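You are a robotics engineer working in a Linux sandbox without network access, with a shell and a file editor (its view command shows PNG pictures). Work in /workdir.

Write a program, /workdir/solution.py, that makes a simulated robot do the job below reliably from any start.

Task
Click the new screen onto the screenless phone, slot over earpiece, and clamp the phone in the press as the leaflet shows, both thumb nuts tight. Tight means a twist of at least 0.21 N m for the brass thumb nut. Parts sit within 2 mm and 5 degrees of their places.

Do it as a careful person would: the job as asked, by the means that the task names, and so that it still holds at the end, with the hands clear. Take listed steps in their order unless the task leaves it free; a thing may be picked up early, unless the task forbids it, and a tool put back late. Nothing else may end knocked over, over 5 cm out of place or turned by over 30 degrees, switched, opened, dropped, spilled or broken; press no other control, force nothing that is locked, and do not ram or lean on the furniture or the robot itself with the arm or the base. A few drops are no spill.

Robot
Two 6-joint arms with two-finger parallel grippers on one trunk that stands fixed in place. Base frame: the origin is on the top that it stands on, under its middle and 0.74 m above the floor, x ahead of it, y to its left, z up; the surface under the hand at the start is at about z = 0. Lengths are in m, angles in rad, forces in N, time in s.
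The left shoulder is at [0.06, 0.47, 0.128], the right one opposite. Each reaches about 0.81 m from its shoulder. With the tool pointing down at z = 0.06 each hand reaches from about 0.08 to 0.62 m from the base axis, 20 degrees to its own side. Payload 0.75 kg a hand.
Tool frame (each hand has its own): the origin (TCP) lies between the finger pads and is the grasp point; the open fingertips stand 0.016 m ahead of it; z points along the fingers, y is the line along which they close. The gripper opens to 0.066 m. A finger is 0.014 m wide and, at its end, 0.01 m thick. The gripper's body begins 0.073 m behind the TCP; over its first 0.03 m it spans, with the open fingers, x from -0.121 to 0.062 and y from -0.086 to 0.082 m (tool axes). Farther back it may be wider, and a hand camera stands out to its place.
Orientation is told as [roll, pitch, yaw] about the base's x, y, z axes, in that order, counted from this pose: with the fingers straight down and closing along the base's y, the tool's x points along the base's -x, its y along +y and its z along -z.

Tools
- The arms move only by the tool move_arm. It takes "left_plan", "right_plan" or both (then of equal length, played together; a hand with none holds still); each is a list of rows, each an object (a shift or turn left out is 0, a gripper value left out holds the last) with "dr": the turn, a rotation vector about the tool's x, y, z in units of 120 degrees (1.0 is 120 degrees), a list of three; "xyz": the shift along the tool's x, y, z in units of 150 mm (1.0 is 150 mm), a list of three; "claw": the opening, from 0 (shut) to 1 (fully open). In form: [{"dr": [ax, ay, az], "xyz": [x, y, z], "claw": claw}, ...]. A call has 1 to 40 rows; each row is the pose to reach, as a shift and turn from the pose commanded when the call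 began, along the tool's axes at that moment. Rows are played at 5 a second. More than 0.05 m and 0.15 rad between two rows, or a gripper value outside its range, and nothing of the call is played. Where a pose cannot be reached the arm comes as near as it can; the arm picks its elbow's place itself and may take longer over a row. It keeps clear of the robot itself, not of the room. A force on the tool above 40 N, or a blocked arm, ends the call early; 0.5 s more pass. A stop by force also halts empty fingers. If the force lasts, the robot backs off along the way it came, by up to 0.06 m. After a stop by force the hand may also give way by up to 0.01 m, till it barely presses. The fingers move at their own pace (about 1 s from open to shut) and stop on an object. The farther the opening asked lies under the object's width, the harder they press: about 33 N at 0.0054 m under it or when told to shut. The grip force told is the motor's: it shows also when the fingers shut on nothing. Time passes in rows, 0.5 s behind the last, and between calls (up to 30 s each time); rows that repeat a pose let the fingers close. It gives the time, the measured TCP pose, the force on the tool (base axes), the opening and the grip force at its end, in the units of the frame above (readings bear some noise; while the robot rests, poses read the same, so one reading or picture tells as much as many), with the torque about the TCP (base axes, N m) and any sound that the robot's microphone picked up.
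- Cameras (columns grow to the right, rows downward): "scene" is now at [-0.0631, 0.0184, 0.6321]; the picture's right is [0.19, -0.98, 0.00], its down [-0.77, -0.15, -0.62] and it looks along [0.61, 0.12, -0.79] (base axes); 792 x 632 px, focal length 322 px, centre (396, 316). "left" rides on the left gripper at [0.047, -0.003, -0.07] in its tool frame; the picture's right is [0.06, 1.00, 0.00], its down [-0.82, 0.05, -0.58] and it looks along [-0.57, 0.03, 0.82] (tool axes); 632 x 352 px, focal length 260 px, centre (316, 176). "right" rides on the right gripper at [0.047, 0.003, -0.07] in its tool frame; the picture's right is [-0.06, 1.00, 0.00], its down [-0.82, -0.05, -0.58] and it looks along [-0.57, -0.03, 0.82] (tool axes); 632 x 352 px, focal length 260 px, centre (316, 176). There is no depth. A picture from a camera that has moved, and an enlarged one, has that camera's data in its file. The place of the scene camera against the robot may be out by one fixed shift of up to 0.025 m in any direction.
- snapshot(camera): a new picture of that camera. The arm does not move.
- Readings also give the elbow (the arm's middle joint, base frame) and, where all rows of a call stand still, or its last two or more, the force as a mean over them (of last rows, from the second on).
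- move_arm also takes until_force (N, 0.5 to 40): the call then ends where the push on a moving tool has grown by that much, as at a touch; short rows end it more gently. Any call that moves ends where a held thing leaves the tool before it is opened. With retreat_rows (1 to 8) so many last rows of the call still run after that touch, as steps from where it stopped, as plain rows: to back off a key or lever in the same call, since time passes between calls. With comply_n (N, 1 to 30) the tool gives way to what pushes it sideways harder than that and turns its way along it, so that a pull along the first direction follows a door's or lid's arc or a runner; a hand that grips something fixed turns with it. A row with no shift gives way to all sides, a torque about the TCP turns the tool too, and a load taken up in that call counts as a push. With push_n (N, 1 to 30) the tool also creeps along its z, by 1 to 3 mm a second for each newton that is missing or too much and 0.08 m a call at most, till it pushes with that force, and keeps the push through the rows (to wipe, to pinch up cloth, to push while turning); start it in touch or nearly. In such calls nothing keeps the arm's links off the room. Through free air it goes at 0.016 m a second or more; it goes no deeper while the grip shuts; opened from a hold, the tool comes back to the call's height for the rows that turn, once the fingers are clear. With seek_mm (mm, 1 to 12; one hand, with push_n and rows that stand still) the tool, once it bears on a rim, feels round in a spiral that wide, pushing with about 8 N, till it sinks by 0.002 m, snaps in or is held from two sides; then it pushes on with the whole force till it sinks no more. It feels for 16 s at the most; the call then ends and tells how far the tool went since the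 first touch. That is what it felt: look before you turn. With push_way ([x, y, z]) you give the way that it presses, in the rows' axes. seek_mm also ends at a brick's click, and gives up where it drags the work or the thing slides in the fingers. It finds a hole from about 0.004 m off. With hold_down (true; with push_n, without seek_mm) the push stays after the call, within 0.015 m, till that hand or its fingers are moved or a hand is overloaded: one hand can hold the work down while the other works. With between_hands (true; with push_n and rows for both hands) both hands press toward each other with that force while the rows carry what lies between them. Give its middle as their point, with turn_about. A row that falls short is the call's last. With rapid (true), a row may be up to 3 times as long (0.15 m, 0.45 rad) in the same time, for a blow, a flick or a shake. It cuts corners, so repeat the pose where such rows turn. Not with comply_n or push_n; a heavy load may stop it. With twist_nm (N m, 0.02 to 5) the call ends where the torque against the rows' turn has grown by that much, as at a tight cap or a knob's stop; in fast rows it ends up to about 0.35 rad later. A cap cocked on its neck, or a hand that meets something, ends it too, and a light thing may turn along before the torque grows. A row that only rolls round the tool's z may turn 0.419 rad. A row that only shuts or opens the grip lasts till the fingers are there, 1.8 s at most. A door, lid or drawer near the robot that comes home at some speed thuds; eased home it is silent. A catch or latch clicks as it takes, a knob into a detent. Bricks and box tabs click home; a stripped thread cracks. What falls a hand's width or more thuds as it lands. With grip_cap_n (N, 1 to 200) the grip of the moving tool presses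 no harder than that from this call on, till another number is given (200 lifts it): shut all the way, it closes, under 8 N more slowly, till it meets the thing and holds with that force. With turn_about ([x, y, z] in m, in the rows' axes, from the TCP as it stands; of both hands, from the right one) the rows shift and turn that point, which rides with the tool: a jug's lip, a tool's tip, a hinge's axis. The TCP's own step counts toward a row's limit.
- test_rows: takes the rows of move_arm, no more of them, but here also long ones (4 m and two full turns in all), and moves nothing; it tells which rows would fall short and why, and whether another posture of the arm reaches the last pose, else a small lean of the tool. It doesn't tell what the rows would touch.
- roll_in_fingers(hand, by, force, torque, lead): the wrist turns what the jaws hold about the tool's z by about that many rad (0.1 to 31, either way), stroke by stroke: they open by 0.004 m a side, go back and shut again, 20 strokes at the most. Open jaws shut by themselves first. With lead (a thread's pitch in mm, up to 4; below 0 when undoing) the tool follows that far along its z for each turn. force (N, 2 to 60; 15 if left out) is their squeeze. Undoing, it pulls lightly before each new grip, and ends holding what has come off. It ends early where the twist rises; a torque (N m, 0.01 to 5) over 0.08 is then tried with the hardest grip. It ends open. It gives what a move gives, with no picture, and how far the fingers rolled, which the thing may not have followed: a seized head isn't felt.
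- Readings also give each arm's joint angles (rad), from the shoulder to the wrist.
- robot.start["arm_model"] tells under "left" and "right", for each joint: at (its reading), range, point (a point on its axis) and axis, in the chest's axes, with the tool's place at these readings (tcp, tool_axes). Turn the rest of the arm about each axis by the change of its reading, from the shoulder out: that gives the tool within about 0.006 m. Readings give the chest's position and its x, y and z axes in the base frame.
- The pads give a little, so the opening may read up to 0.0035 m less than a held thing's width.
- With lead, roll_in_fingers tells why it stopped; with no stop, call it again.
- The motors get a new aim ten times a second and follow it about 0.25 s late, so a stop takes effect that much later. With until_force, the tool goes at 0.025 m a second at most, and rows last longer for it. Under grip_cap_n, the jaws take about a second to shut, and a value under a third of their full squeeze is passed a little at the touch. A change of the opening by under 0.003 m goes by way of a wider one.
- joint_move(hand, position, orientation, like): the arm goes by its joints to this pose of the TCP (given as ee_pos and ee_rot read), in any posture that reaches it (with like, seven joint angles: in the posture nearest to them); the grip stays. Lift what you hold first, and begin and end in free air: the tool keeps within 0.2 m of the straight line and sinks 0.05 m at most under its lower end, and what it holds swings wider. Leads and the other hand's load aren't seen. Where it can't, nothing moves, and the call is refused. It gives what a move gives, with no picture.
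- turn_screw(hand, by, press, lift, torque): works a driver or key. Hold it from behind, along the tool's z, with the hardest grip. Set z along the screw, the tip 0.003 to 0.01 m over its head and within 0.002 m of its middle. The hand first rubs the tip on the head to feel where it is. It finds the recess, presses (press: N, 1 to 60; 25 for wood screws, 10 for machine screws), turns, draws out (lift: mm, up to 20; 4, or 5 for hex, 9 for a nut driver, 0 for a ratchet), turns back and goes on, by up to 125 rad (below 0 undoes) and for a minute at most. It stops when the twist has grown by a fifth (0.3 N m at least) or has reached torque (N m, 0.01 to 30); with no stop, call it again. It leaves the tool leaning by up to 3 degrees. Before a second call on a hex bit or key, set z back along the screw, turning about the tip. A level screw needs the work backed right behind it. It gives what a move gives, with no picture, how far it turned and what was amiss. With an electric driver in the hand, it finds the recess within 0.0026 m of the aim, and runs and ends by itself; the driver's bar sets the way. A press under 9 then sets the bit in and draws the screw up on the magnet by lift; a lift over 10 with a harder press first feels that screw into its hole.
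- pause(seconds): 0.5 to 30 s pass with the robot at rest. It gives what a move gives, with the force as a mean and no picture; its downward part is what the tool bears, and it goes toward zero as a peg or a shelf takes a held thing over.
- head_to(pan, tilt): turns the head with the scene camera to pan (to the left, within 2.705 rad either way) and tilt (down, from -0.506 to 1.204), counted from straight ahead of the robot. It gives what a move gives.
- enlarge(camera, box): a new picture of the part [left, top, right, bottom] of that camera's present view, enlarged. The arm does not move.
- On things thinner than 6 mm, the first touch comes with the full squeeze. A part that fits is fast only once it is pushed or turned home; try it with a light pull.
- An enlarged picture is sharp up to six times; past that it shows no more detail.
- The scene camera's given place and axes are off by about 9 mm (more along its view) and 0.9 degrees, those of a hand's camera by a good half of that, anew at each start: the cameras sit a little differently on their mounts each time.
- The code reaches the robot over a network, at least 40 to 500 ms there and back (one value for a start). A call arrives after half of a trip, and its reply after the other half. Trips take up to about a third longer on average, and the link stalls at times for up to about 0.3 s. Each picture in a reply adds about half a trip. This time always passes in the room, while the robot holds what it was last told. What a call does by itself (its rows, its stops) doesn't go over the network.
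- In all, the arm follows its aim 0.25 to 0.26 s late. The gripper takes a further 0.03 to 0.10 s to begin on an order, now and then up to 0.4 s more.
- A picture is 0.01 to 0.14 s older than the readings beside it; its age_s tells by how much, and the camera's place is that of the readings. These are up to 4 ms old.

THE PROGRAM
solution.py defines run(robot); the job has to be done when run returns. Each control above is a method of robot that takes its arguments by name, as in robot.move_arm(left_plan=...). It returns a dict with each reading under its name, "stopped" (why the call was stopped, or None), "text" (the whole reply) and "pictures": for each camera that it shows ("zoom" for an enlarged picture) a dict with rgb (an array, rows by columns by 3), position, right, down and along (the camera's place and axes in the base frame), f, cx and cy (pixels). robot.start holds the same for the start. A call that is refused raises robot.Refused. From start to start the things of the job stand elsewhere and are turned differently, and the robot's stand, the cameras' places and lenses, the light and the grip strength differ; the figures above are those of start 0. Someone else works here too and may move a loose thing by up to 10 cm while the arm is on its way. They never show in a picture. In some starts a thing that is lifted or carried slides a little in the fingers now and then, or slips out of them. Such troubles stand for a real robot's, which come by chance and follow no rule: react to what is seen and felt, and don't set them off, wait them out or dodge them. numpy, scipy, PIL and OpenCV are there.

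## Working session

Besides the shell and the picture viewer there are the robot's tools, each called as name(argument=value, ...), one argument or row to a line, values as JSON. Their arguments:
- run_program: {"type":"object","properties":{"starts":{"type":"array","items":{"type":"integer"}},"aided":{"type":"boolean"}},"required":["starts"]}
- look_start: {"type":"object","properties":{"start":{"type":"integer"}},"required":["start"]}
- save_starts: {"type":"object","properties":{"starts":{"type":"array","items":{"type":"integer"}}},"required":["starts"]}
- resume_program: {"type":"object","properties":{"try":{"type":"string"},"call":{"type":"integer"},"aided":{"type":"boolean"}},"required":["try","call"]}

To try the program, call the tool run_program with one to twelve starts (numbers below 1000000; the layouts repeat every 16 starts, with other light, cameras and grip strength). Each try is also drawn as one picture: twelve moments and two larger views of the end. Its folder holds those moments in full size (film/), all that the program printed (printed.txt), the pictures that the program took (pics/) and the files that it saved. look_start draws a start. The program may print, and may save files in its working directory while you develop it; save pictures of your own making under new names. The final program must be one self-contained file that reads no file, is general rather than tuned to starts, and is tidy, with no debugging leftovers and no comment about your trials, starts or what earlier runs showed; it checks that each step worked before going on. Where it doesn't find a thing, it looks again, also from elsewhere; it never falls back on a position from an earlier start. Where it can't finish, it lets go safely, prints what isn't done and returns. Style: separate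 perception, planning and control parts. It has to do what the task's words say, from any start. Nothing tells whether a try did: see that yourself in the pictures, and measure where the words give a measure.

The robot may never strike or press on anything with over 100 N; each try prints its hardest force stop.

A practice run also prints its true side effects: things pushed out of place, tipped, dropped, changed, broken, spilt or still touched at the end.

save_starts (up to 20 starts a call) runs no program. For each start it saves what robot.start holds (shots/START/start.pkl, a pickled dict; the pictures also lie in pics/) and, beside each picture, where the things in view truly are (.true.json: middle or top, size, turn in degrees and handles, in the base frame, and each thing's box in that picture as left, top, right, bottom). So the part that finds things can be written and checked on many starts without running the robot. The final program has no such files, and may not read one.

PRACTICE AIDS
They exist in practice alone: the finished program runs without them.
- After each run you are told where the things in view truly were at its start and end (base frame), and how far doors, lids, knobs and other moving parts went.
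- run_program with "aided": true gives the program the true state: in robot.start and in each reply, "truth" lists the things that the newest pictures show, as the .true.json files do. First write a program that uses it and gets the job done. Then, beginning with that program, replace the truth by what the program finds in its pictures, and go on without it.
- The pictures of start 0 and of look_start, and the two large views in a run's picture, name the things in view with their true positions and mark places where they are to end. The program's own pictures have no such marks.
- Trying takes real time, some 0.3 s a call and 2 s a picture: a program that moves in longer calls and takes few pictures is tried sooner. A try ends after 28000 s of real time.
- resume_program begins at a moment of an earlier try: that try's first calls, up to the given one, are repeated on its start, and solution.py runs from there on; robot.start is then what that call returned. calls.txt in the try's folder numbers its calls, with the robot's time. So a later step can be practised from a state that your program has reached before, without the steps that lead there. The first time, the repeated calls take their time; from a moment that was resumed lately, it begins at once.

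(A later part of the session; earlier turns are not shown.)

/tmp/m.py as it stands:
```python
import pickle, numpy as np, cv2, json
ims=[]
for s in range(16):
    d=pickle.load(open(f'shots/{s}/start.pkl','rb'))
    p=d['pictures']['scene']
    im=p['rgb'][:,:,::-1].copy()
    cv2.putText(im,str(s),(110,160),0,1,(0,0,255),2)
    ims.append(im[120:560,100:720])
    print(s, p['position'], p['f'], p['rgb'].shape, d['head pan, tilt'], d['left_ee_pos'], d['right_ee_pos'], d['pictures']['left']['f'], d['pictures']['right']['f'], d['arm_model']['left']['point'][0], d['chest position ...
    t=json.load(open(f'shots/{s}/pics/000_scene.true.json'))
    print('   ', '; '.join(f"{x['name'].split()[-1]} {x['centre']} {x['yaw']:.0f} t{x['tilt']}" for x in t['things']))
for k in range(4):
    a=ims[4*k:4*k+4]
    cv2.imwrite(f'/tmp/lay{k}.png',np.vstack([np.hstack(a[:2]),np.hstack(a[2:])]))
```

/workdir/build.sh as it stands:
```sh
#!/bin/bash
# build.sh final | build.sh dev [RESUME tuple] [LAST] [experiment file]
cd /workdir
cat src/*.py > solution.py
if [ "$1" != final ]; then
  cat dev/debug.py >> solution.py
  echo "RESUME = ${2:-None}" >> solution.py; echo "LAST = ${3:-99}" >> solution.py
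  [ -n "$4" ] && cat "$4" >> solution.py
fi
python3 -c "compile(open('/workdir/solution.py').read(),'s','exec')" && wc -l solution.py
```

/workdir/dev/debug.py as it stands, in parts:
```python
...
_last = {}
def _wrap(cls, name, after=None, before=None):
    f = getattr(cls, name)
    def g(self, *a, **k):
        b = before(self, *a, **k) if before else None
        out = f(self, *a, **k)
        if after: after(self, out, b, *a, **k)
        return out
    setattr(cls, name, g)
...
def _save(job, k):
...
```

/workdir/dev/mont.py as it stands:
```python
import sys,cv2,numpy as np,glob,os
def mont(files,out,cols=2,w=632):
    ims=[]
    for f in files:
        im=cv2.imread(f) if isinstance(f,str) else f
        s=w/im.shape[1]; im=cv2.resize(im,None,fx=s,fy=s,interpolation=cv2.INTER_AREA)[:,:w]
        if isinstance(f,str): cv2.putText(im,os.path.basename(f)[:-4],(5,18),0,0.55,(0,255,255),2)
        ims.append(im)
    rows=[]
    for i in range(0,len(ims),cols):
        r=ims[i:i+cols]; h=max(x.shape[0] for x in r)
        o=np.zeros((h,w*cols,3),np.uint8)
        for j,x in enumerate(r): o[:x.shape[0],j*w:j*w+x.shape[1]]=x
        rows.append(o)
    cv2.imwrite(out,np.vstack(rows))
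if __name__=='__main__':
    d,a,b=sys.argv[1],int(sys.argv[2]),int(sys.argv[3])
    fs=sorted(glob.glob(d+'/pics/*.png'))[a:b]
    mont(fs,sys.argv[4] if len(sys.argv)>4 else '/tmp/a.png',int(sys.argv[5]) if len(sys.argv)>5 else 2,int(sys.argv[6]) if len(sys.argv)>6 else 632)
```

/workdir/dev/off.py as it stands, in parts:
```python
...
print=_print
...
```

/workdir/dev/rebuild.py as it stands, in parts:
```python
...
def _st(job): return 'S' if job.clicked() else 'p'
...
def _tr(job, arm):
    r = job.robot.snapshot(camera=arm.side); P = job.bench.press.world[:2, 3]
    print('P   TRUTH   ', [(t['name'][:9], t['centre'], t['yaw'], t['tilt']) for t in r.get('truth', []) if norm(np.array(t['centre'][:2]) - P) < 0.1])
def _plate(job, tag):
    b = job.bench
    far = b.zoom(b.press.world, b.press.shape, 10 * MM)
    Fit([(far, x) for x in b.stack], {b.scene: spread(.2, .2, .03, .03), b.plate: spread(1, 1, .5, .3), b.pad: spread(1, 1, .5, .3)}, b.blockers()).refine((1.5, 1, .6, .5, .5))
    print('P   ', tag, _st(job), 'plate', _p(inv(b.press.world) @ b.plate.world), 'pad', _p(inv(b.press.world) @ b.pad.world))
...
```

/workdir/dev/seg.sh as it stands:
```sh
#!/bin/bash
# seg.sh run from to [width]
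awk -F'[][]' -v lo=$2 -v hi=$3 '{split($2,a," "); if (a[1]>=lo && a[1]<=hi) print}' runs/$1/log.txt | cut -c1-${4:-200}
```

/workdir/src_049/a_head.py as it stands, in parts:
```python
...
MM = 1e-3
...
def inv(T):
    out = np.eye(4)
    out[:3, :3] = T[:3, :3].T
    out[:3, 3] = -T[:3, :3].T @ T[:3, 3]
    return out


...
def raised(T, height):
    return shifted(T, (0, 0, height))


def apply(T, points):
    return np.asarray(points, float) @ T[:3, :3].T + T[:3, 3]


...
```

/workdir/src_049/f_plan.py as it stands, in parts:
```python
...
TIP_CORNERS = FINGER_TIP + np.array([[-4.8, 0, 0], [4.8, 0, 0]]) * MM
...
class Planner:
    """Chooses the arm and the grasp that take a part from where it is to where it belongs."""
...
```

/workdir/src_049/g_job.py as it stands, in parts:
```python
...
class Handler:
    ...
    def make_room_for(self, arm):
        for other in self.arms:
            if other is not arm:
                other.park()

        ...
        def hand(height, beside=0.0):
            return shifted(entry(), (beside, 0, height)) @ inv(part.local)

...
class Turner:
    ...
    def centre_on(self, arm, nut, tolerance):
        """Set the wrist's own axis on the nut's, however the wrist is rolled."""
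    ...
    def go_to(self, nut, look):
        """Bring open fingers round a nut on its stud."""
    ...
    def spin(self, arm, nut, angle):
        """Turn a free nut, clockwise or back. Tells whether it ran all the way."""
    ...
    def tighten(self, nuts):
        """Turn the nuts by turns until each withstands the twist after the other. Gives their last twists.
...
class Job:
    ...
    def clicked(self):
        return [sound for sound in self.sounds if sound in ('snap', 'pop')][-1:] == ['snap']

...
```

```bash
cd /workdir; dev/seg.sh 040_start108 176 212 230; echo; dev/seg.sh 040_start108 236 277 230
```

```text
[176  514s] nut nut True {} hand moved (-1.11 -0.38 -0.74 | 0.28 0.55 0.12) err (-0.66 0.43 -2.56 | 0.79 0.58 2.41)
[176  514s]        c.press:0.73/73 c.mould:0.26/27 c.plate:0.99/57 c.nut:0.98/78 f.press:0.91/135 f.mould:0.87/67 f.phone:0.68/22 f.screen:0.96/24 f.pad:0.94/56 f.plate:0.95/105
[176  514s]        nut in press (84.1 0.0 55.9 | -0.0 0.1 -0.0) moved (-0.00 -0.00 1.69 | 0.00 -0.00 0.00)
[177  516s]     l go/go_to 6 rows; at (270.2 95.3 69.1 | 0.1 0.3 -60.5) lag [-0.6  1.7 -0.2 -1.2  3.7  4.4] F [0.2, -0.6, -0.2] Tz 0.01 gap 39.6
[178  518s]     l nudge/settle 3 rows; at (269.8 94.2 69.1 | -0.1 0.1 -60.3) lag [ 0.8 -0.2  0.3  0.8 -0.2  1.5] F [1.3, -1.1, -0.1] Tz -0.02 gap 39.6
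[179  521s]     l roll_to/spin/run_down 7 rows; at (269.9 95.7 68.6 | -0.5 -0.1 64.9) lag [ 0.5 -0.4 -0.1 -1.7  1.  -5.4] F [0.5, 0.5, -0.7] Tz 0.02 gap 38.0
[180  522s]     l grip/take_hold/spin 1 rows; at (270.7 95.8 68.9 | -0.5 -0.0 65.4) lag [-1.9 -0.6 -0.9  0.   0.8 -0.5] F [-0.9, 2.8, -0.1] Tz -0.03 gap 28.9
[181  526s]     l roll_to/spin/run_down 12 rows; at (270.2 95.1 68.5 | 0.3 0.3 168.0) lag [-2.   0.  -0.4  3.7 -1.7  9.7] F [-0.4, 1.7, -0.3] Tz 0.03 gap 28.9
[182  530s]     l roll_to/spin/run_down 13 rows; at (270.6 95.5 68.7 | -0.5 -0.0 65.2) lag [-1.4  0.3 -1.6  0.   0.5 -3. ] F [0.3, -1.7, 1.1] Tz 0.0 gap 37.9
[183  531s]     l grip/take_hold/spin 1 rows; at (270.8 95.5 68.6 | -0.5 -0.0 65.3) lag [-1.8  0.7 -1.9  0.   0.4 -1.4] F [1.6, -0.6, 1.2] Tz -0.03 gap 28.7
[184  537s]     l roll_to/spin/run_down 12 rows; at (269.8 94.9 68.3 | 0.2 0.5 168.0) lag [ 0.3  0.4 -0.3  0.5 -1.8 14.4] F [-0.2, 0.9, 0.6] Tz 0.05 gap 28.4
[185  541s]     l roll_to/spin/run_down 13 rows; at (270.5 95.5 68.4 | -0.5 -0.0 65.0) lag [-1.2  0.5 -0.8  0.1 -0.5 -6.8] F [-0.2, 0.5, -0.5] Tz 0.01 gap 38.4
[186  543s]     l grip/take_hold/spin 1 rows; at (270.6 95.5 68.4 | -0.5 -0.1 65.1) lag [-1.   1.  -1.7 -0.8  0.5 -4.3] F [-0.1, 0.4, -0.4] Tz -0.03 gap 28.9
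[187  548s]     l roll_to/spin/run_down 12 rows; at (270.0 95.1 68.0 | 0.3 0.3 168.0) lag [-1.6  0.4  0.8  3.6 -3.3 11.1] F [-0.1, 0.5, -0.4] Tz 0.04 gap 28.8
[188  551s]     l roll_to/spin/run_down 13 rows; at (270.2 95.3 68.2 | -0.5 0.1 65.2) lag [-1.1  0.2  0.5  1.7 -2.7 -4.4] F [0.6, -0.5, -0.8] Tz 0.01 gap 37.6
[189  553s]     l grip/take_hold/spin 1 rows; at (270.6 95.3 68.4 | -0.5 0.0 65.3) lag [-1.5  0.8 -1.4  0.9 -0.9 -1.5] F [0.5, -0.1, 0.8] Tz 0.02 gap 29.0
[190  557s]     l roll_to/spin/run_down 12 rows; at (269.9 94.9 67.9 | 0.2 0.3 168.0) lag [-0.6  1.8 -1.1  2.3 -1.2 11.7] F [-0.3, 0.8, 0.2] Tz 0.02 gap 28.9
[191  560s]     l roll_to/spin/run_down 13 rows; at (270.4 95.1 68.1 | -0.5 -0.0 64.9) lag [-0.5  1.8 -1.8  0.1 -0.9 -7.2] F [0.7, -0.2, -0.5] Tz 0.02 gap 37.6
[192  562s]     l grip/take_hold/spin 1 rows; at (270.6 95.3 68.3 | -0.5 -0.0 65.2) lag [-1.1  1.3 -1.8  0.  -0.3 -2.8] F [0.4, 0.7, -0.6] Tz -0.01 gap 28.8
[193  566s]     l roll_to/spin/run_down 12 rows; at (270.4 95.0 67.9 | 0.3 0.3 168.0) lag [-2.3  1.4 -0.4  3.7 -3.1 10.4] F [0.3, -0.3, -0.6] Tz 0.02 gap 28.4
[194  570s]     l roll_to/spin/run_down 13 rows; at (270.6 95.5 68.1 | -0.5 -0.0 65.1) lag [-1.4  1.1 -0.6  0.  -1.3 -5. ] F [1.1, -1.3, 0.0] Tz 0.04 gap 38.2
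[195  572s]     l grip/take_hold/spin 1 rows; at (270.7 95.5 68.1 | -0.5 -0.0 65.2) lag [-1.6  1.2 -0.9  0.  -1.1 -3.2] F [1.7, -1.2, -0.2] Tz 0.0 gap 29.1
[196  576s]     l roll_to/spin/run_down 12 rows; at (269.9 95.0 67.7 | 0.3 0.4 168.1) lag [-0.9  0.6  1.6  2.7 -4.9 14.2] F [0.4, -0.2, 0.5] Tz 0.08 gap 29.1
[197  580s]     l roll_to/spin/run_down 13 rows; at (270.1 95.4 68.0 | -0.4 -0.0 65.1) lag [-0.8  1.7 -1.2  1.4  0.3 -5. ] F [0.6, -0.8, 1.1] Tz 0.01 gap 38.0
[198  582s]     l grip/take_hold/spin 1 rows; at (270.9 95.6 68.1 | -0.4 -0.0 65.2) lag [-2.7  2.2 -2.4  1.4  1.  -4.9] F [-0.4, 0.6, 0.3] Tz -0.02 gap 28.3
[199  586s]     l roll_to/spin/run_down 12 rows; at (269.8 95.2 67.6 | 0.2 0.3 168.0) lag [-1.1  1.7  0.2  3.1 -1.8 11.9] F [-0.2, 0.8, 0.3] Tz 0.04 gap 28.3
[200  589s]     l roll_to/spin/run_down 13 rows; at (270.8 95.2 67.9 | -0.6 -0.0 65.2) lag [-1.2  2.  -1.3 -0.7 -2.2 -2.5] F [1.4, -2.0, 0.0] Tz -0.02 gap 38.4
[201  591s]     l grip/take_hold/spin 1 rows; at (270.7 95.5 68.0 | -0.5 -0.0 65.5) lag [-1.6  1.4 -0.8 -0.  -1.4  0.8] F [1.7, -0.2, -0.2] Tz -0.02 gap 29.2
[202  596s]     l roll_to/spin/run_down 12 rows; at (269.9 95.1 67.7 | 0.2 0.2 167.7) lag [-1.6  2.3 -1.1  4.  -0.4  6. ] F [1.0, 0.0, -0.3] Tz 0.02 gap 29.2
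[203  598s]     l roll_to/spin/run_down 7 rows; at (270.7 94.4 68.4 | -0.1 0.1 -64.1) lag [-1.1  2.3 -1.1  0.1 -0.1 -6.1] F [0.0, -1.8, -0.7] Tz -0.03 gap 38.2
[205  602s] nut nut True {} hand moved (0.33 -0.13 -0.17 | 0.21 -0.58 0.17) err (-0.25 0.37 -2.64 | 0.97 -0.05 2.54)
[205  602s]        c.press:0.92/70 c.mould:0.29/20 c.plate:0.92/53 c.nut:0.96/79 f.press:0.90/131 f.mould:0.92/67 f.phone:0.64/22 f.screen:0.96/24 f.pad:0.95/55 f.plate:0.98/97
[205  602s]        nut in press (84.1 0.0 49.0 | -0.0 0.1 -0.0) moved (-0.00 -0.01 1.90 | 0.00 -0.00 -0.00)
[206  605s]     l roll_to/spin/run_down 7 rows; at (270.6 95.4 68.1 | -0.6 0.0 67.3) lag [-1.3  1.9 -1.6 -0.3 -0.7 -8.1] F [1.5, -0.6, -0.6] Tz 0.03 gap 38.2
[207  606s]     l grip/take_hold/spin 1 rows; at (270.5 95.4 68.1 | -0.6 0.0 67.7) lag [-1.1  1.8 -1.4 -0.4 -0.6 -0.8] F [0.9, -1.0, 0.0] Tz -0.01 gap 28.7
[208  612s]     move_arm stopped: None ['heard: pop']
[208  612s]     l roll_to/spin/run_down 12 rows; at (269.7 95.2 67.6 | 0.3 0.4 165.6) lag [-1.2  1.6  0.7  3.5 -2.5 11.8] F [0.6, 0.4, -0.2] Tz 0.09 gap 28.9
[209  614s]     l roll_to/spin/run_down 7 rows; at (270.0 94.7 68.5 | -0.3 -0.4 -64.4) lag [-0.3  1.7 -0.1  0.1 -0.4 -7.3] F [-0.7, 1.2, -0.6] Tz 0.02 gap 37.5
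[211  618s] nut nut True {} hand moved (-0.17 -0.05 -0.53 | 0.06 0.03 0.15) err (-0.42 0.31 -3.16 | 1.03 -0.03 2.69)
[211  618s]        c.press:0.93/69 c.mould:0.60/20 c.plate:0.88/54 c.nut:0.96/79 f.press:0.91/131 f.mould:0.94/67 f.phone:0.73/22 f.screen:0.96/24 f.pad:0.63/55 f.plate:0.72/98
[211  618s]        nut in press (84.1 0.0 48.6 | -0.0 0.1 -0.0) moved (-0.00 0.00 1.51 | 0.00 -0.00 -0.00)
[211  618s] plan nut ('0.02', 'right', 'grasp', '(0.0 0.0 17.8 | 0.0 0.0 0.0)', 'goal', '(271.4 -73.6 55.0 | 0.0 0.0 60.4)')
[212  624s]     l travel/park 21 rows; at (300.8 469.1 221.0 | -0.1 0.1 0.3) lag [ 2.3  3.5 -6.2  1.6  4.1  7.3] F [1.3, -1.1, 0.4] Tz -0.02 gap 37.5

[236  691s] stack nut True {} hand moved (0.23 0.26 -0.13 | 0.08 -0.12 0.08) err (-0.76 2.60 1.42 | -0.57 -2.01 2.25)
[236  691s]        c.press:0.84/70 c.mould:0.89/36 c.plate:0.75/46 c.nut:0.99/75 f.press:0.93/116 f.mould:0.96/67 f.phone:0.64/22 f.screen:0.96/24 f.pad:1.00/56 f.plate:0.98/86 f.nut:0.94/81
[236  691s]        part moved (-0.02 0.01 0.00 | 0.05 0.08 -0.00) in press (-84.1 0.4 63.7 | 0.0 0.1 -30.1) in hand (-1.1 -0.2 -17.6 | -0.6 1.4 0.2)
[237  694s]     r sink/enter 5 rows; at (270.9 -73.7 72.7 | 0.7 -0.3 60.1) lag [ 0.5 -0.8 -1.2 -0.3 -0.6 -0.4] F [-0.5, -1.0, -1.1] Tz -0.01 gap 29.1
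[239  699s] stack nut True {} hand moved (-0.50 -0.12 0.28 | 0.06 0.34 -0.33) err (-1.28 2.46 1.71 | -0.50 -1.68 1.91)
[239  699s]        c.press:0.82/60 c.mould:0.96/31 c.plate:0.77/47 c.nut:0.93/75 f.press:0.92/116 f.mould:0.99/67 f.phone:0.59/22 f.screen:0.96/24 f.pad:0.98/56 f.plate:0.99/84 f.nut:0.94/81
[239  699s]        part moved (-0.09 -0.06 0.05 | -0.37 -1.38 -0.00) in press (-84.6 0.7 54.4 | -0.4 0.1 -29.7) in hand (-1.2 -0.2 -17.5 | -0.9 0.0 0.3)
[240  702s]     r grip/let_go/place 1 rows; at (271.0 -73.0 72.6 | 0.7 -0.1 60.6) lag [ 0.5 -1.8  0.   1.8 -2.8 -3.1] F [0.3, -0.9, 0.1] Tz 0.04 gap 36.1
[241  704s]     r go/let_go 5 rows; at (271.8 -72.1 106.6 | 0.7 -0.2 60.6) lag [-0.3  3.1 -1.6 -0.8 -3.7  0.2] F [0.5, -0.4, -0.6] Tz 0.01 gap 36.1
[243  708s] stack nut True {} hand moved (0.18 0.14 -0.57 | -0.15 0.30 -0.00) err (-1.08 2.70 1.10 | -0.72 -1.34 1.82)
[243  708s]        c.press:0.87/82 c.mould:1.00/17 c.plate:0.93/64 c.nut:0.94/79 f.press:0.93/118 f.mould:0.96/67 f.phone:0.59/22 f.screen:0.96/24 f.pad:0.98/56 f.plate:0.98/90 f.nut:0.95/81 f.nut:0.49/29
[243  708s]        part moved (0.42 -0.39 0.54 | 0.27 -0.04 -0.00) in press (-84.5 0.1 55.0 | -0.2 0.1 -29.7) in hand (-1.7 -1.4 -51.6 | -0.9 -0.1 0.2)
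[244  711s]     r travel/go_to 6 rows; at (271.1 -74.2 94.1 | -0.0 -0.0 61.9) lag [ 0.  -1.4  4.7 -0.6 -3.3  0.8] F [-0.4, -2.2, -1.2] Tz 0.03 gap 40.0
[246  715s] nut nut True {} hand moved (-0.73 -0.07 -0.25 | -0.02 0.45 0.03) err (-1.90 2.55 0.88 | -0.70 -0.92 1.89)
[246  715s]        c.press:0.87/81 c.mould:1.00/17 c.plate:0.91/64 c.nut:0.92/78 f.press:0.92/117 f.mould:0.96/67 f.phone:0.64/22 f.screen:0.96/24 f.pad:0.98/56 f.plate:0.96/88 f.nut:0.95/81
[246  715s]        nut in press (-83.9 0.0 54.6 | -0.0 0.1 -0.0) moved (-0.01 -0.01 0.15 | 0.00 -0.00 -0.00)
[247  718s]     r go/go_to 6 rows; at (271.0 -73.6 70.0 | 0.0 0.1 61.9) lag [ 0.6  0.1 -1.   0.2  2.2  0.9] F [-0.8, -0.1, -0.1] Tz -0.03 gap 40.0
[248  720s]     r roll_to/spin/run_down 7 rows; at (271.3 -72.8 70.6 | -0.0 -0.2 -171.1) lag [ 0.5 -0.5 -1.6 -1.4 -0.1  7.8] F [0.0, -0.1, 0.2] Tz 0.01 gap 37.9
[249  721s]     r grip/take_hold/spin 1 rows; at (271.4 -72.6 70.6 | -0.2 -0.2 -170.7) lag [-0.2 -1.3 -0.3  0.5 -3.  -0.7] F [0.3, 1.0, 1.4] Tz -0.01 gap 28.8
[250  725s]     r roll_to/spin/run_down 12 rows; at (271.1 -72.0 70.1 | -0.1 0.1 -68.0) lag [  1.6   1.6  -3.2   0.   -1.2 -12.5] F [1.1, 2.6, -0.2] Tz 0.04 gap 28.8
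[251  728s]     r roll_to/spin/run_down 13 rows; at (270.9 -72.2 70.4 | -0.2 -0.3 -170.7) lag [ 0.5  0.1 -1.8  2.1 -1.6 -0.6] F [-0.9, 1.0, 0.0] Tz 0.02 gap 37.9
[252  730s]     r grip/take_hold/spin 1 rows; at (271.2 -72.4 70.4 | -0.2 -0.3 -170.6) lag [-0.7  0.4 -2.3  2.9 -0.8 -3. ] F [-1.2, -1.5, -0.5] Tz 0.04 gap 28.7
[253  733s]     r roll_to/spin/run_down 12 rows; at (271.2 -72.4 69.9 | -0.2 0.1 -68.2) lag [  0.7   1.5  -2.2   0.7  -1.2 -10.6] F [1.5, 1.0, 0.1] Tz 0.06 gap 28.6
[254  737s]     r roll_to/spin/run_down 13 rows; at (271.1 -72.3 70.2 | -0.1 -0.3 -171.3) lag [ 0.5  1.4 -3.2  1.   0.2 10.8] F [-0.3, -0.1, -0.5] Tz -0.01 gap 37.5
[255  738s]     r grip/take_hold/spin 1 rows; at (271.8 -72.4 70.3 | -0.1 -0.1 -170.6) lag [ 0.4  0.4 -1.9 -2.6 -2.8 -0.9] F [0.8, -0.2, -1.2] Tz 0.03 gap 28.9
[256  741s]     r roll_to/spin/run_down 12 rows; at (270.8 -72.1 69.3 | -0.1 0.2 -68.3) lag [ 1.7  1.6 -0.2  0.9 -4.7 -7.6] F [1.9, 1.0, -0.2] Tz 0.01 gap 28.8
[257  745s]     r roll_to/spin/run_down 13 rows; at (271.2 -72.3 70.2 | -0.1 -0.3 -171.2) lag [ 0.3  1.6 -3.4  0.9  0.2  8.6] F [-2.0, -2.1, -1.5] Tz -0.01 gap 37.6
[258  746s]     r grip/take_hold/spin 1 rows; at (271.6 -72.4 70.6 | -0.2 -0.3 -170.6) lag [-1.4  0.7 -3.5  2.9  0.1 -4.8] F [-0.1, 0.7, 2.2] Tz 0.0 gap 29.0
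[259  750s]     r roll_to/spin/run_down 12 rows; at (271.1 -72.0 70.0 | -0.2 0.1 -68.5) lag [ 1.3  2.3 -3.9  0.8 -0.3 -4.1] F [0.1, -0.4, -0.7] Tz -0.03 gap 28.9
[260  753s]     r roll_to/spin/run_down 13 rows; at (270.5 -72.3 70.2 | -0.1 -0.3 -171.0) lag [ 1.3  0.9 -2.3  1.7  0.4  5.4] F [-1.3, -1.1, -1.3] Tz 0.01 gap 37.7
[261  754s]     r grip/take_hold/spin 1 rows; at (271.4 -72.5 70.3 | -0.1 -0.3 -170.8) lag [-0.3  1.1 -3.1  0.8  0.2  1.1] F [-2.1, -2.5, 0.4] Tz 0.01 gap 28.5
[262  758s]     r roll_to/spin/run_down 12 rows; at (270.8 -72.3 69.9 | -0.2 0.1 -68.4) lag [ 1.6  1.2 -1.7  0.8 -1.4 -5.8] F [0.9, 1.0, 0.5] Tz 0.0 gap 28.5
[263  761s]     r roll_to/spin/run_down 13 rows; at (271.2 -71.8 70.0 | -0.2 -0.1 -171.0) lag [ 1.6  1.5 -2.6 -0.9 -3.2  6.7] F [0.2, -0.7, -1.6] Tz 0.01 gap 38.4
[264  763s]     r nudge/settle 3 rows; at (272.2 -71.7 70.6 | -0.1 -0.0 -170.8) lag [-0.9  0.6 -3.2  0.2 -4.5 -3. ] F [1.1, 1.3, 1.1] Tz 0.01 gap 38.4
[265  764s]     r nudge/settle 3 rows; at (272.0 -72.2 70.7 | 0.0 -0.0 -170.8) lag [ 0.4 -0.9  1.  -1.3 -7.6  0.9] F [-0.5, 0.0, -0.5] Tz 0.03 gap 38.4
[266  765s]     r grip/take_hold/spin 1 rows; at (271.6 -72.6 70.9 | 0.1 -0.1 -170.8) lag [ 1.  -1.4  1.2 -1.8 -4.1  1.6] F [0.2, 0.0, 0.0] Tz 0.01 gap 28.9
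[267  770s]     r roll_to/spin/run_down 12 rows; at (270.8 -71.8 70.5 | -0.2 -0.0 -68.3) lag [ 2.1  0.4 -0.3  2.4 -4.  -6. ] F [0.3, -0.9, -0.6] Tz 0.01 gap 28.9
[268  773s]     r roll_to/spin/run_down 13 rows; at (271.3 -71.7 71.5 | 0.0 -0.2 -170.8) lag [ 1.3 -0.3 -2.8  1.2 -1.5  4.4] F [0.5, 0.2, -0.6] Tz -0.03 gap 38.0
[269  774s]     r nudge/settle 3 rows; at (271.9 -73.3 70.6 | 0.6 -0.3 -170.7) lag [-0.7 -0.1 -2.  -2.8  2.3 -1. ] F [0.2, 0.2, 0.2] Tz 0.02 gap 38.0
[270  776s]     r grip/take_hold/spin 1 rows; at (271.6 -72.6 70.8 | 0.4 -0.3 -170.7) lag [-0.2 -0.2 -2.2 -0.2 -0.2 -1.2] F [0.0, 0.4, 0.1] Tz -0.02 gap 28.0
[271  780s]     r roll_to/spin/run_down 12 rows; at (270.8 -72.2 70.0 | -0.4 -0.2 -68.1) lag [  0.4   0.1   0.1   4.1  -3.8 -10.4] F [0.7, 2.3, 0.1] Tz 0.0 gap 28.0
[272  782s]     r roll_to/spin/run_down 13 rows; at (271.0 -72.7 70.4 | 0.5 -0.3 -171.0) lag [ 1.1  0.2 -1.8 -1.4  0.6 10. ] F [-1.2, -2.1, -0.3] Tz 0.0 gap 38.5
[273  783s]     r grip/take_hold/spin 1 rows; at (271.3 -72.5 70.7 | 0.4 -0.3 -170.5) lag [ 0.5 -0.3 -1.8 -0.3 -0.6  0.9] F [0.3, -1.0, 0.2] Tz 0.01 gap 29.0
[274  788s]     r roll_to/spin/run_down 12 rows; at (271.0 -72.3 70.2 | -0.4 -0.4 -68.0) lag [  0.9   1.   -2.1   1.6  -0.7 -10. ] F [-0.7, -0.9, 0.6] Tz 0.04 gap 29.0
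[275  791s]     r roll_to/spin/run_down 7 rows; at (271.4 -72.9 70.5 | -0.3 0.5 59.9) lag [ 0.9  1.5 -4.6 -0.4  4.   8.8] F [-0.7, -1.6, -0.8] Tz -0.04 gap 38.2
[277  794s] nut nut True {} hand moved (-0.25 -0.50 -0.12 | 0.04 0.23 0.05) err (-2.05 2.08 0.79 | -0.66 -0.69 1.99)
[277  794s]        c.press:0.78/54 c.mould:1.00/26 c.plate:0.96/53 c.nut:0.97/78 f.press:0.96/118 f.mould:0.95/67 f.phone:0.64/22 f.screen:0.96/24 f.pad:0.99/56 f.plate:0.92/83 f.nut:0.94/81
[277  794s]        nut in press (-83.9 0.0 48.3 | -0.0 0.1 -0.0) moved (-0.00 -0.00 0.94 | 0.00 0.00 0.00)
[277  794s] === saved state 8 at call 277
[277  794s] === step 8 tighten the nuts
```

```bash
cd /workdir; for r in runs/04[4-7]_*; do [ -f $r/log.txt ] && awk -v r=$r '/=== step/{s=$0; sub(/.*=== step /,"",s); s=substr(s,1,1)} /heard: .*(pop|snap)/{h=$0; sub(/.*heard: /,"",h); c=$0; sub(/^\[ */,"",c); sub(/ .*/,"",c); out=out" "s":"c":"h} END{print r,out}' $r/log.txt; done | tr -d "']" | cut -c1-200
```

```text
runs/044_start105  4:123:snap
runs/044_start106  4:92:snap 8:326:pop 8:336:snap
runs/044_start107  4:89:snap
runs/044_start109  4:90:snap 8:366:pop 8:376:snap
runs/044_start110  4:85:snap
runs/044_start111  3:121:snap 8:422:pop 8:475:snap
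runs/044_start118  4:103:snap
runs/044_start119  4:89:snap
runs/045_start208  4:88:snap 6:153:pop 6:154:snap
runs/045_start209  4:106:snap
runs/045_start210  4:100:snap 8:386:pop 8:395:snap
runs/045_start211  4:117:snap
runs/045_start212  4:122:snap
runs/045_start213  4:103:snap
runs/045_start216 
runs/045_start220 
runs/045_start222  4:120:snap
runs/045_start223 
runs/045_start227 
runs/045_start228  4:90:snap
runs/046_start230  4:89:snap
runs/046_start231  4:95:snap 4:96:pop 4:105:snap
runs/046_start232  4:106:snap
runs/046_start233  4:84:snap
runs/046_start234  4:129:snap
runs/046_start235  4:103:snap 8:371:pop 8:372:snap 8:380:pop 8:381:snap
runs/046_start236  4:130:snap
runs/046_start237  4:88:snap 8:320:pop 8:336:snap
runs/046_start239  4:88:snap 8:336:pop 8:337:snap
runs/046_start243  4:139:snap 4:140:pop 4:147:snap
runs/047_start304  4:104:snap
runs/047_start305  4:211:snap 4:212:pop
runs/047_start306  4:106:snap
runs/047_start307  4:90:snap 4:91:pop 4:98:snap 8:360:pop 8:367:snap
runs/047_start308  4:86:snap
runs/047_start309  4:95:snap 4:96:pop 4:103:snap 8:350:pop 8:360:snap 8:370:pop 8:378:snap
runs/047_start310  4:88:snap 4:89:pop 4:98:snap
runs/047_start314  4:97:snap 4:98:pop 4:105:snap 8:382:pop 8:392:snap
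runs/047_start316  4:89:snap 4:90:pop 4:97:snap
runs/047_start318  4:95:snap 4:96:pop 4:103:snap 8:385:pop 8:386:snap 8:396:pop 8:397:snap
```

```bash
cd /workdir; cat > /tmp/pm.py <<'EOF'
import sys,glob,os
run=sys.argv[1]
calls=[l.split() for l in open('/workdir/runs/%s/calls.txt'%run)]
calls=[int(c[0]) for c in calls if c[-1] in ('snapshot','enlarge')]
pics=[p for p in sorted(glob.glob('/workdir/runs/%s/pics/*.png'%run),key=lambda p:int(os.path.basename(p).split('_')[0])) if not os.path.basename(p).startswith('000')]
print(len(calls),len(pics))
print(' '.join('%d=%s'%(c,os.path.basename(p)[:-4]) for c,p in zip(calls,pics) if int(sys.argv[2])<=c<=int(sys.argv[3])))
EOF
python3 /tmp/pm.py 049_start407 140 610; cat dev/m.py; python3 /tmp/stackfit.py 049_start407
```

```text
177 177
140=166_left 141=167_zoom 145=172_left 146=173_zoom 148=175_left 150=178_left 155=183_left 157=186_left 158=187_zoom 160=189_left 161=190_zoom 163=192_left 164=193_zoom 166=195_left 167=196_zoom 169=198_left 170=199_zoom 172=202_left 173=203_zoom 175=205_left 176=206_zoom 178=208_left 179=209_zoom 181=211_left 182=212_zoom 184=214_left 185=215_zoom 187=217_left 188=218_zoom 190=221_left 191=222_zoom 193=224_left 194=225_zoom 203=235_scene 204=236_zoom 206=238_right 207=239_zoom 211=244_left 213=246_left 220=254_left 222=256_left 223=257_zoom 226=260_left 227=261_zoom 229=263_left 230=264_zoom 232=267_left 233=268_zoom 235=270_left 236=271_zoom 238=273_left 239=274_zoom 241=276_left 242=277_zoom 244=279_left 245=280_zoom 247=282_left 248=283_zoom 250=285_left 251=286_zoom 253=288_left 254=289_zoom 257=293_left 258=294_zoom 260=296_left 261=297_zoom 263=299_left 264=300_zoom 273=310_scene 274=311_zoom 276=313_right 277=314_zoom 281=319_left 283=321_left 288=326_left 290=328_left 291=329_zoom 293=331_left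 294=332_zoom 297=336_left 298=337_zoom 300=339_left 301=340_zoom 304=343_left 305=344_zoom 307=346_left 308=347_zoom 336=377_left 337=378_zoom 341=383_right 343=385_right 347=389_right 349=391_right 350=392_zoom 352=394_right 353=395_zoom 355=397_right 356=398_zoom 358=401_right 359=402_zoom 362=405_right 363=406_zoom 365=408_right 366=409_zoom 394=439_right 395=440_zoom 400=445_right 401=446_zoom 553=605_right 554=606_zoom
import sys; sys.path.insert(0,'/workdir/dev')
from mont import mont
import glob
# m.py out cols width files...
mont([f for p in sys.argv[4:] for f in sorted(glob.glob(p))], sys.argv[1], int(sys.argv[2]), int(sys.argv[3]))
049_start407 146:0.1/0.0/0.0 158:0.1/0.0/0.0 ... 350:0.1/0.0/0.0 353:-0.1/0.0/0.1 356:-0.1/0.0/0.1 359:-0.0/0.0/0.1 363:0.1/-0.0/-0.0 366:0.1/-0.1/0.1 395:-0.8/-0.6/-0.2 401:-1.0/-1.4/0.1 554:-1.1/-1.6/-0.1
```

```bash
cd /workdir; P=runs/049_start407/pics; python3 dev/m.py /tmp/a.png 2 790 $P/378_zoom.png $P/409_zoom.png $P/440_zoom.png $P/446_zoom.png $P/408_right.png $P/439_right.png
```

```text
(no output)
```

View /tmp/a.png

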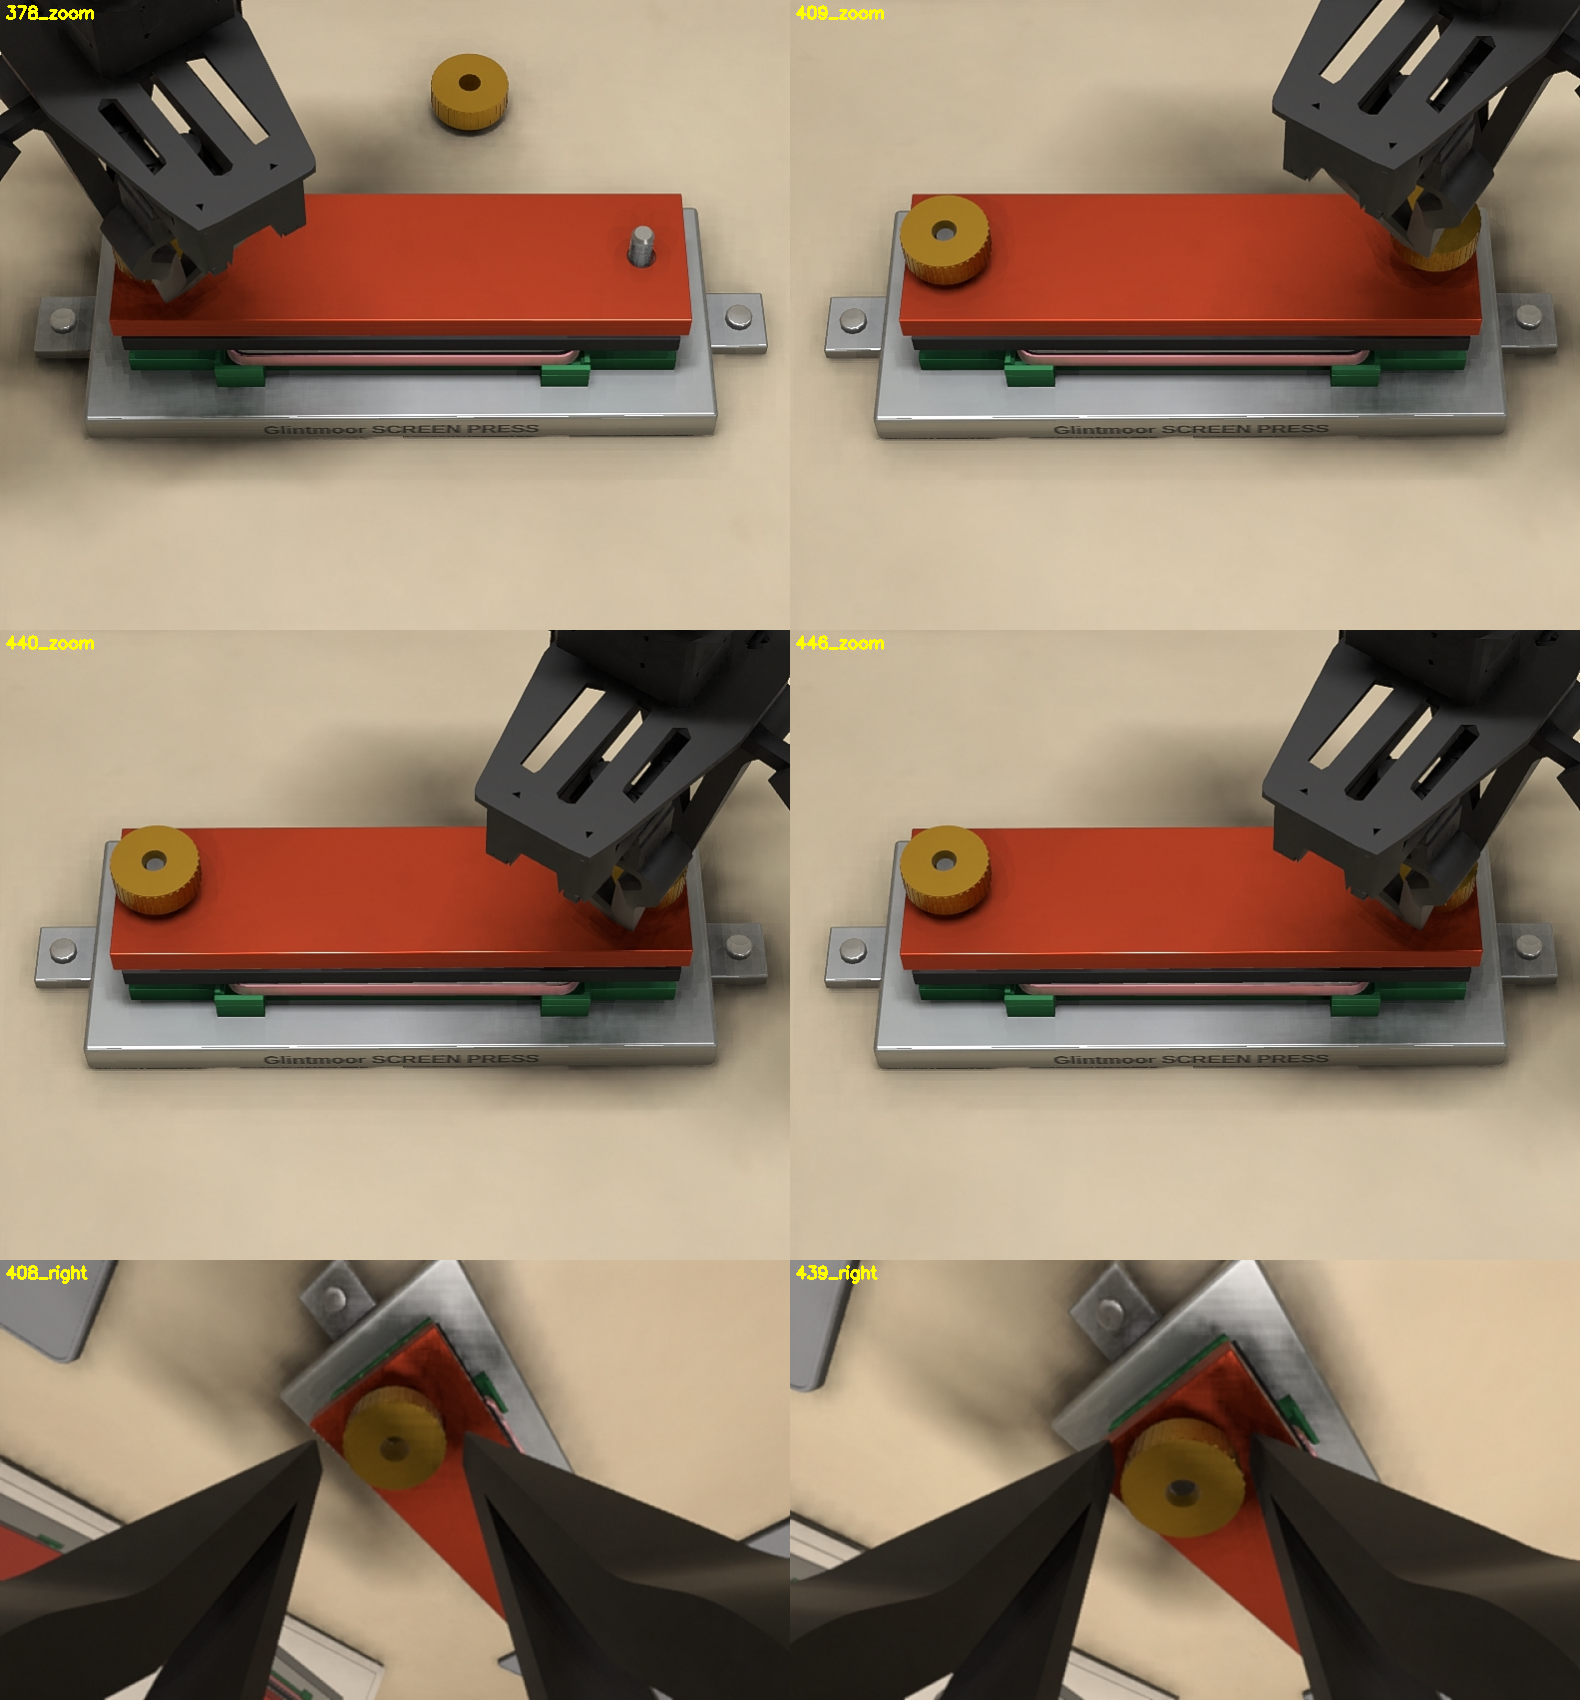

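```bash
cd /workdir; cat > dev/exp31.py <<'EOF'
FROM = None
_seq = []
_wrap(Turner, 'turn_on', lambda s, o, b, nut, *a, **k: _seq.append('%d:%.2f%s' % (s.bench.nuts.index(nut), o, _st(_last['job']))))
_LOW = [0.0]
_turner = Planner.turner
def _lowered(self, nut):
    arm, T = _turner(self, nut)
    return arm, raised(T, -_LOW[0])
Planner.turner = _lowered
def _after_roll(s, o, b, angle, gap=None, **k):
    job = _last['job']
    if 'twist_nm' in k or gap:
        tips = apply(inv(job.bench.press.world) @ s.hand.world, np.vstack([TIP_CORNERS + (0, j * s.gap / 2, 0) for j in (-1, 1)]))
        print('P roll %.2f' % angle, o, _st(job), 'tips z', tips[:, 2] * 1e3, 'F', s.reply[s.side + '_force'], 'Tz', s.reply[s.side + '_torque'][2], 'gap %.1f' % (s.gap * 1e3))
_wrap(Arm, 'roll_to', _after_roll)
def experiment(job):
    b = job.bench; t = job.turner; job.sounds[:] = ['snap']
    nuts = [x for x in reversed(b.stack) if x in b.nuts]
    _plate(job, 'start'); _tr(job, job.arms[0])
    for low in (3, 5, 7, 9):
        _LOW[0] = low * MM
        arm = t.go_to(nuts[0], False)
        t.centre_on(arm, nuts[0], 0.5 * MM)
        t.spin(arm, nuts[0], -9.0); t.spin(arm, nuts[0], 9.0)
        _plate(job, 'low %d' % low)
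        if not job.clicked(): break
    _LOW[0] = 0
    job.handler.make_room_for(None); _plate(job, 'after'); _tr(job, job.arms[0]); _save(job, 30)
    t.tighten(nuts); print('P tightened', _seq); job.handler.make_room_for(None); _plate(job, 'tight'); _tr(job, job.arms[0]); _save(job, 31)
EOF
cat dev/rebuild.py dev/exp31.py > /tmp/e.py; ./build.sh dev "('046_start230',8,249)" 99 /tmp/e.py
```

```text
2642 solution.py
```

resume_program(
  try="046_start230",
  call=249,
  aided=true,
)

```text
start 230: the program ran to its end; ended at 597 s after 107 calls; force stops 1, the hardest at 54 N; side effects: pr nut1 on the floor; picture: runs/052_start230/film.png
truly, at the start (base frame, m): green phone mould middle [0.283, 0.144, 0.014], turned -180.0 degrees; screenless pink phone middle [0.211, -0.224, 0.018], turned -112.0 degrees; black press pad middle [0.353, 0.338, 0.018], turned -104.0 degrees; red pressure plate middle [0.433, 0.319, 0.019], turned -104.0 degrees; new white screen middle [0.291, -0.256, 0.015], turned -112.0 degrees; brass thumb nut middle [0.511, -0.029, 0.008], turned 33.0 degrees; brass thumb nut middle [0.442, 0.045, 0.008], turned -119.0 degrees; grey press mat middle [0.351, 0.339, 0.007], turned -104.0 degrees; grey screen mat middle [0.275, -0.274, 0.007], turned -112.0 degrees; screen press leaflet middle [0.657, -0.039, 0.133], turned -89.0 degrees
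truly, at the end (base frame, m): green phone mould middle [0.32, 0.01, 0.02], turned 90.0 degrees; screenless pink phone middle [0.32, 0.011, 0.028], turned -90.0 degrees; black press pad middle [0.32, 0.01, 0.036], turned -90.0 degrees; red pressure plate middle [0.32, 0.01, 0.045], turned -90.0 degrees; new white screen middle [0.32, 0.011, 0.031], turned -89.0 degrees; brass thumb nut middle [0.32, -0.074, 0.056], turned 156.0 degrees; brass thumb nut middle [-1.727, 0.357, -0.725], turned -6.0 degrees; grey press mat middle [0.351, 0.339, 0.007], turned -104.0 degrees; grey screen mat middle [0.275, -0.274, 0.007], turned -112.0 degrees
64], 142.0, 45)]
Trying again: the fingers missed a nut.
Traceback (most recent call last):
  File "solution.py", line 2254, in tighten
    twist = self.turn_on(nut, lap, look or visit % 16 > 13)
  File "solution.py", line 2457, in g
    out = f(self, *a, **k)
  File "solution.py", line 2457, in g
    out = f(self, *a, **k)
  File "solution.py", line 2233, in turn_on
    self.take_hold(arm, nut)
    ~~~~~~~~~~~~~~^^^^^^^^^^
  File "solution.py", line 2192, in take_hold
    demand(self.handler.holds(arm, nut), 'the fingers missed a nut')
    ~~~~~~^^^^^^^^^^^^^^^^^^^^^^^^^^^^^^^^^^^^^^^^^^^^^^^^^^^^^^^^^^
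  File "solution.py", line 797, in demand
    raise Trouble(complaint)
<run_path>.Trouble: the fingers missed a nut

During handling of the above exception, another exception occurred:

Traceback (most recent call last):
  File "solution.py", line 2539, in run
    if 'experiment' in globals(): first = experiment(job)
                                          ~~~~~~~~~~^^^^^
  File "solution.py", line 2642, in experiment
    t.tighten(nuts); print('P tightened', _seq); job.handler.make_room_for(None); _plate(job, 'tight'); _tr(job, job.arms[0]); _save(job, 31)
    ~~~~~~~~~^^^^^^
  File "solution.py", line 2258, in tighten
    self.handler.make_room_for(None)
    ~~~~~~~~~~~~~~~~~~~~~~~~~~^^^^^^
  File "solution.py", line 1810, in make_room_for
    other.park()
    ~~~~~~~~~~^^
  File "solution.py", line 1438, in park
    self.travel(place)
    ~~~~~~~~~~~^^^^^^^
  File "solution.py", line 1416, in travel
    self.follow(self.thinned([self.q] + up) + across + self.line(tops[-1], targets[-1], 20 * MM), 45 * MM, claw)
    ~~~~~~~~~~~^^^^^^^^^^^^^^^^^^^^^^^^^^^^^^^^^^^^^^^^^^^^^^^^^^^^^^^^^^^^^^^^^^^^^^^^^^^^^^^^^^^^^^^^^^^^^^^^^
  File "solution.py", line 1387, in follow
    self.play(self.spaced(aims, stride) + [aims[-1], last], claw, **options)
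    ~~~~~~~~~^^^^^^^^^^^^^^^^^^^^^^^^^^^^^^^^^^^^^^^^^^^^^^^^^^^^^^^^^^^^^^^
  File "solution.py", line 2457, in g
    out = f(self, *a, **k)
  File "solution.py", line 1352, in play
    demand(options, 'the %s arm was %s' % (self.side, stop.split(';')[0]))
    ~~~~~~^^^^^^^^^^^^^^^^^^^^^^^^^^^^^^^^^^^^^^^^^^^^^^^^^^^^^^^^^^^^^^^^
  File "solution.py", line 797, in demand
    raise Trouble(complaint)
<run_path>.Trouble: the left arm was stopped in row 3 (left hand): the force on the tool passed its limit at 54 N (the readings are from after the stop)

SOUNDS ['snap', 'pop', 'snap', 'thud', 'thud'] calls 356 real 507
```

```bash
cd /workdir; grep -E "^P" runs/052_start230/printed.txt | cut -c1-400; head -5 runs/052_start230/calls.txt; sed -n 245,252p runs/052_start230/calls.txt;  sed -n 245,252p runs/046_start230/calls.txt
```

```text
P    start S plate (0.4 -0.5 38.8 | -0.8 1.3 179.5) pad (-0.3 -0.9 29.5 | -0.3 0.9 179.4)
P   TRUTH    [('green pho', [0.32, 0.01, 0.02], 90.0, 0), ('screenles', [0.32, 0.012, 0.028], -90.0, 2), ('black pre', [0.32, 0.01, 0.036], -90.0, 2), ('red press', [0.32, 0.01, 0.045], -90.0, 2), ('new white', [0.32, 0.011, 0.031], -90.0, 2), ('brass thu', [0.32, -0.074, 0.056], -111.0, 0), ('brass thu', [0.32, 0.088, 0.064], 141.0, 44)]
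P roll 2.25 True S tips z [50.91 50.85 50.78 50.72] F [-1.1, 0.4, -0.9] Tz -0.01 gap 38.5
P roll -2.25 True S tips z [51.03 51.02 51.26 51.25] F [-0.1, -0.8, 1.6] Tz -0.03 gap 28.5
P roll 2.25 True S tips z [51.41 51.37 51.25 51.2 ] F [0.6, 0.0, -1.0] Tz 0.03 gap 38.5
P roll -2.25 True S tips z [51.93 51.92 52.17 52.15] F [-0.8, -0.4, -0.9] Tz -0.01 gap 29.1
P roll 0.00 True S tips z [52.88 52.94 52.89 52.95] F [-0.6, -0.6, 0.1] Tz 0.01 gap 38.4
P roll -2.25 True S tips z [52.12 52.08 52.35 52.31] F [-1.0, -1.3, 0.1] Tz 0.0 gap 38.4
P roll 2.25 True S tips z [51.7  51.66 51.55 51.5 ] F [0.5, 0.6, 0.5] Tz 0.03 gap 29.0
P roll -2.25 True S tips z [51.63 51.6  51.85 51.82] F [0.1, -0.3, -0.4] Tz 0.01 gap 37.7
P roll 2.25 True S tips z [51.2  51.16 51.05 51.01] F [-0.4, -0.8, -0.5] Tz 0.05 gap 28.5
P roll 0.00 True S tips z [51.94 51.99 52.03 52.09] F [-0.8, -0.6, -0.4] Tz 0.02 gap 38.7
P    low 3 S plate (0.4 -0.3 39.1 | -0.8 1.5 179.6) pad (-0.3 -0.9 29.5 | -0.1 0.9 179.4)
P roll 2.25 True p tips z [49.19 49.13 48.83 48.77] F [-0.6, 0.1, 0.0] Tz -0.03 gap 38.3
P roll -2.25 True p tips z [49.42 49.36 49.62 49.55] F [0.1, 0.6, 0.6] Tz -0.02 gap 28.5
P roll 2.25 True p tips z [49.91 49.85 49.51 49.46] F [0.0, 0.8, -0.8] Tz 0.01 gap 38.4
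P roll -2.25 True p tips z [50.09 50.03 50.38 50.31] F [-0.5, -2.2, 2.5] Tz -0.04 gap 29.1
P roll 0.00 True p tips z [50.81 50.88 51.05 51.13] F [0.8, 0.4, 0.5] Tz 0.01 gap 38.2
P roll -2.25 True p tips z [50.21 50.14 50.43 50.36] F [-0.3, -1.8, 0.2] Tz 0.0 gap 38.2
P roll 2.25 True p tips z [49.92 49.89 49.69 49.65] F [-0.4, 0.8, 1.1] Tz 0.03 gap 29.0
P roll -2.25 True p tips z [49.7  49.64 49.92 49.86] F [0.5, -0.7, -0.6] Tz 0.0 gap 38.0
P roll 2.25 True p tips z [49.53 49.49 49.27 49.23] F [1.5, 1.6, 0.4] Tz 0.03 gap 28.4
P roll 0.00 True p tips z [49.98 50.06 50.15 50.23] F [-0.3, -1.3, -0.5] Tz 0.04 gap 38.3
P    low 5 p plate (0.4 -0.5 39.0 | -0.8 1.5 179.8) pad (-0.3 -1.1 29.6 | -0.1 0.7 179.5)
P    after p plate (0.3 -0.4 39.0 | -0.9 1.7 179.9) pad (-0.3 -1.0 29.5 | 0.1 0.9 179.4)
P   TRUTH    [('green pho', [0.32, 0.01, 0.02], 90.0, 0), ('screenles', [0.32, 0.012, 0.028], -90.0, 2), ('black pre', [0.32, 0.01, 0.035], -90.0, 2), ('red press', [0.32, 0.01, 0.044], -90.0, 2), ('new white', [0.32, 0.011, 0.031], -89.0, 2), ('brass thu', [0.32, -0.074, 0.056], -112.0, 0), ('brass thu', [0.32, 0.088, 0.064], 142.0, 45)]
1 2.3 s joint_move
2 4.5 s joint_move
3 4.6 s snapshot
4 5.3 s enlarge
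5 6.2 s enlarge
245 410.2 s move_arm
246 413.1 s move_arm
247 415.4 s move_arm
248 415.5 s snapshot
249 415.7 s enlarge
250 416.0 s enlarge
251 416.5 s snapshot
252 417.8 s move_arm
245 411.6 s move_arm
246 414.4 s move_arm
247 416.6 s move_arm
248 416.7 s snapshot
249 416.9 s enlarge
250 418.6 s move_arm
251 419.8 s move_arm
252 420.6 s move_arm
```

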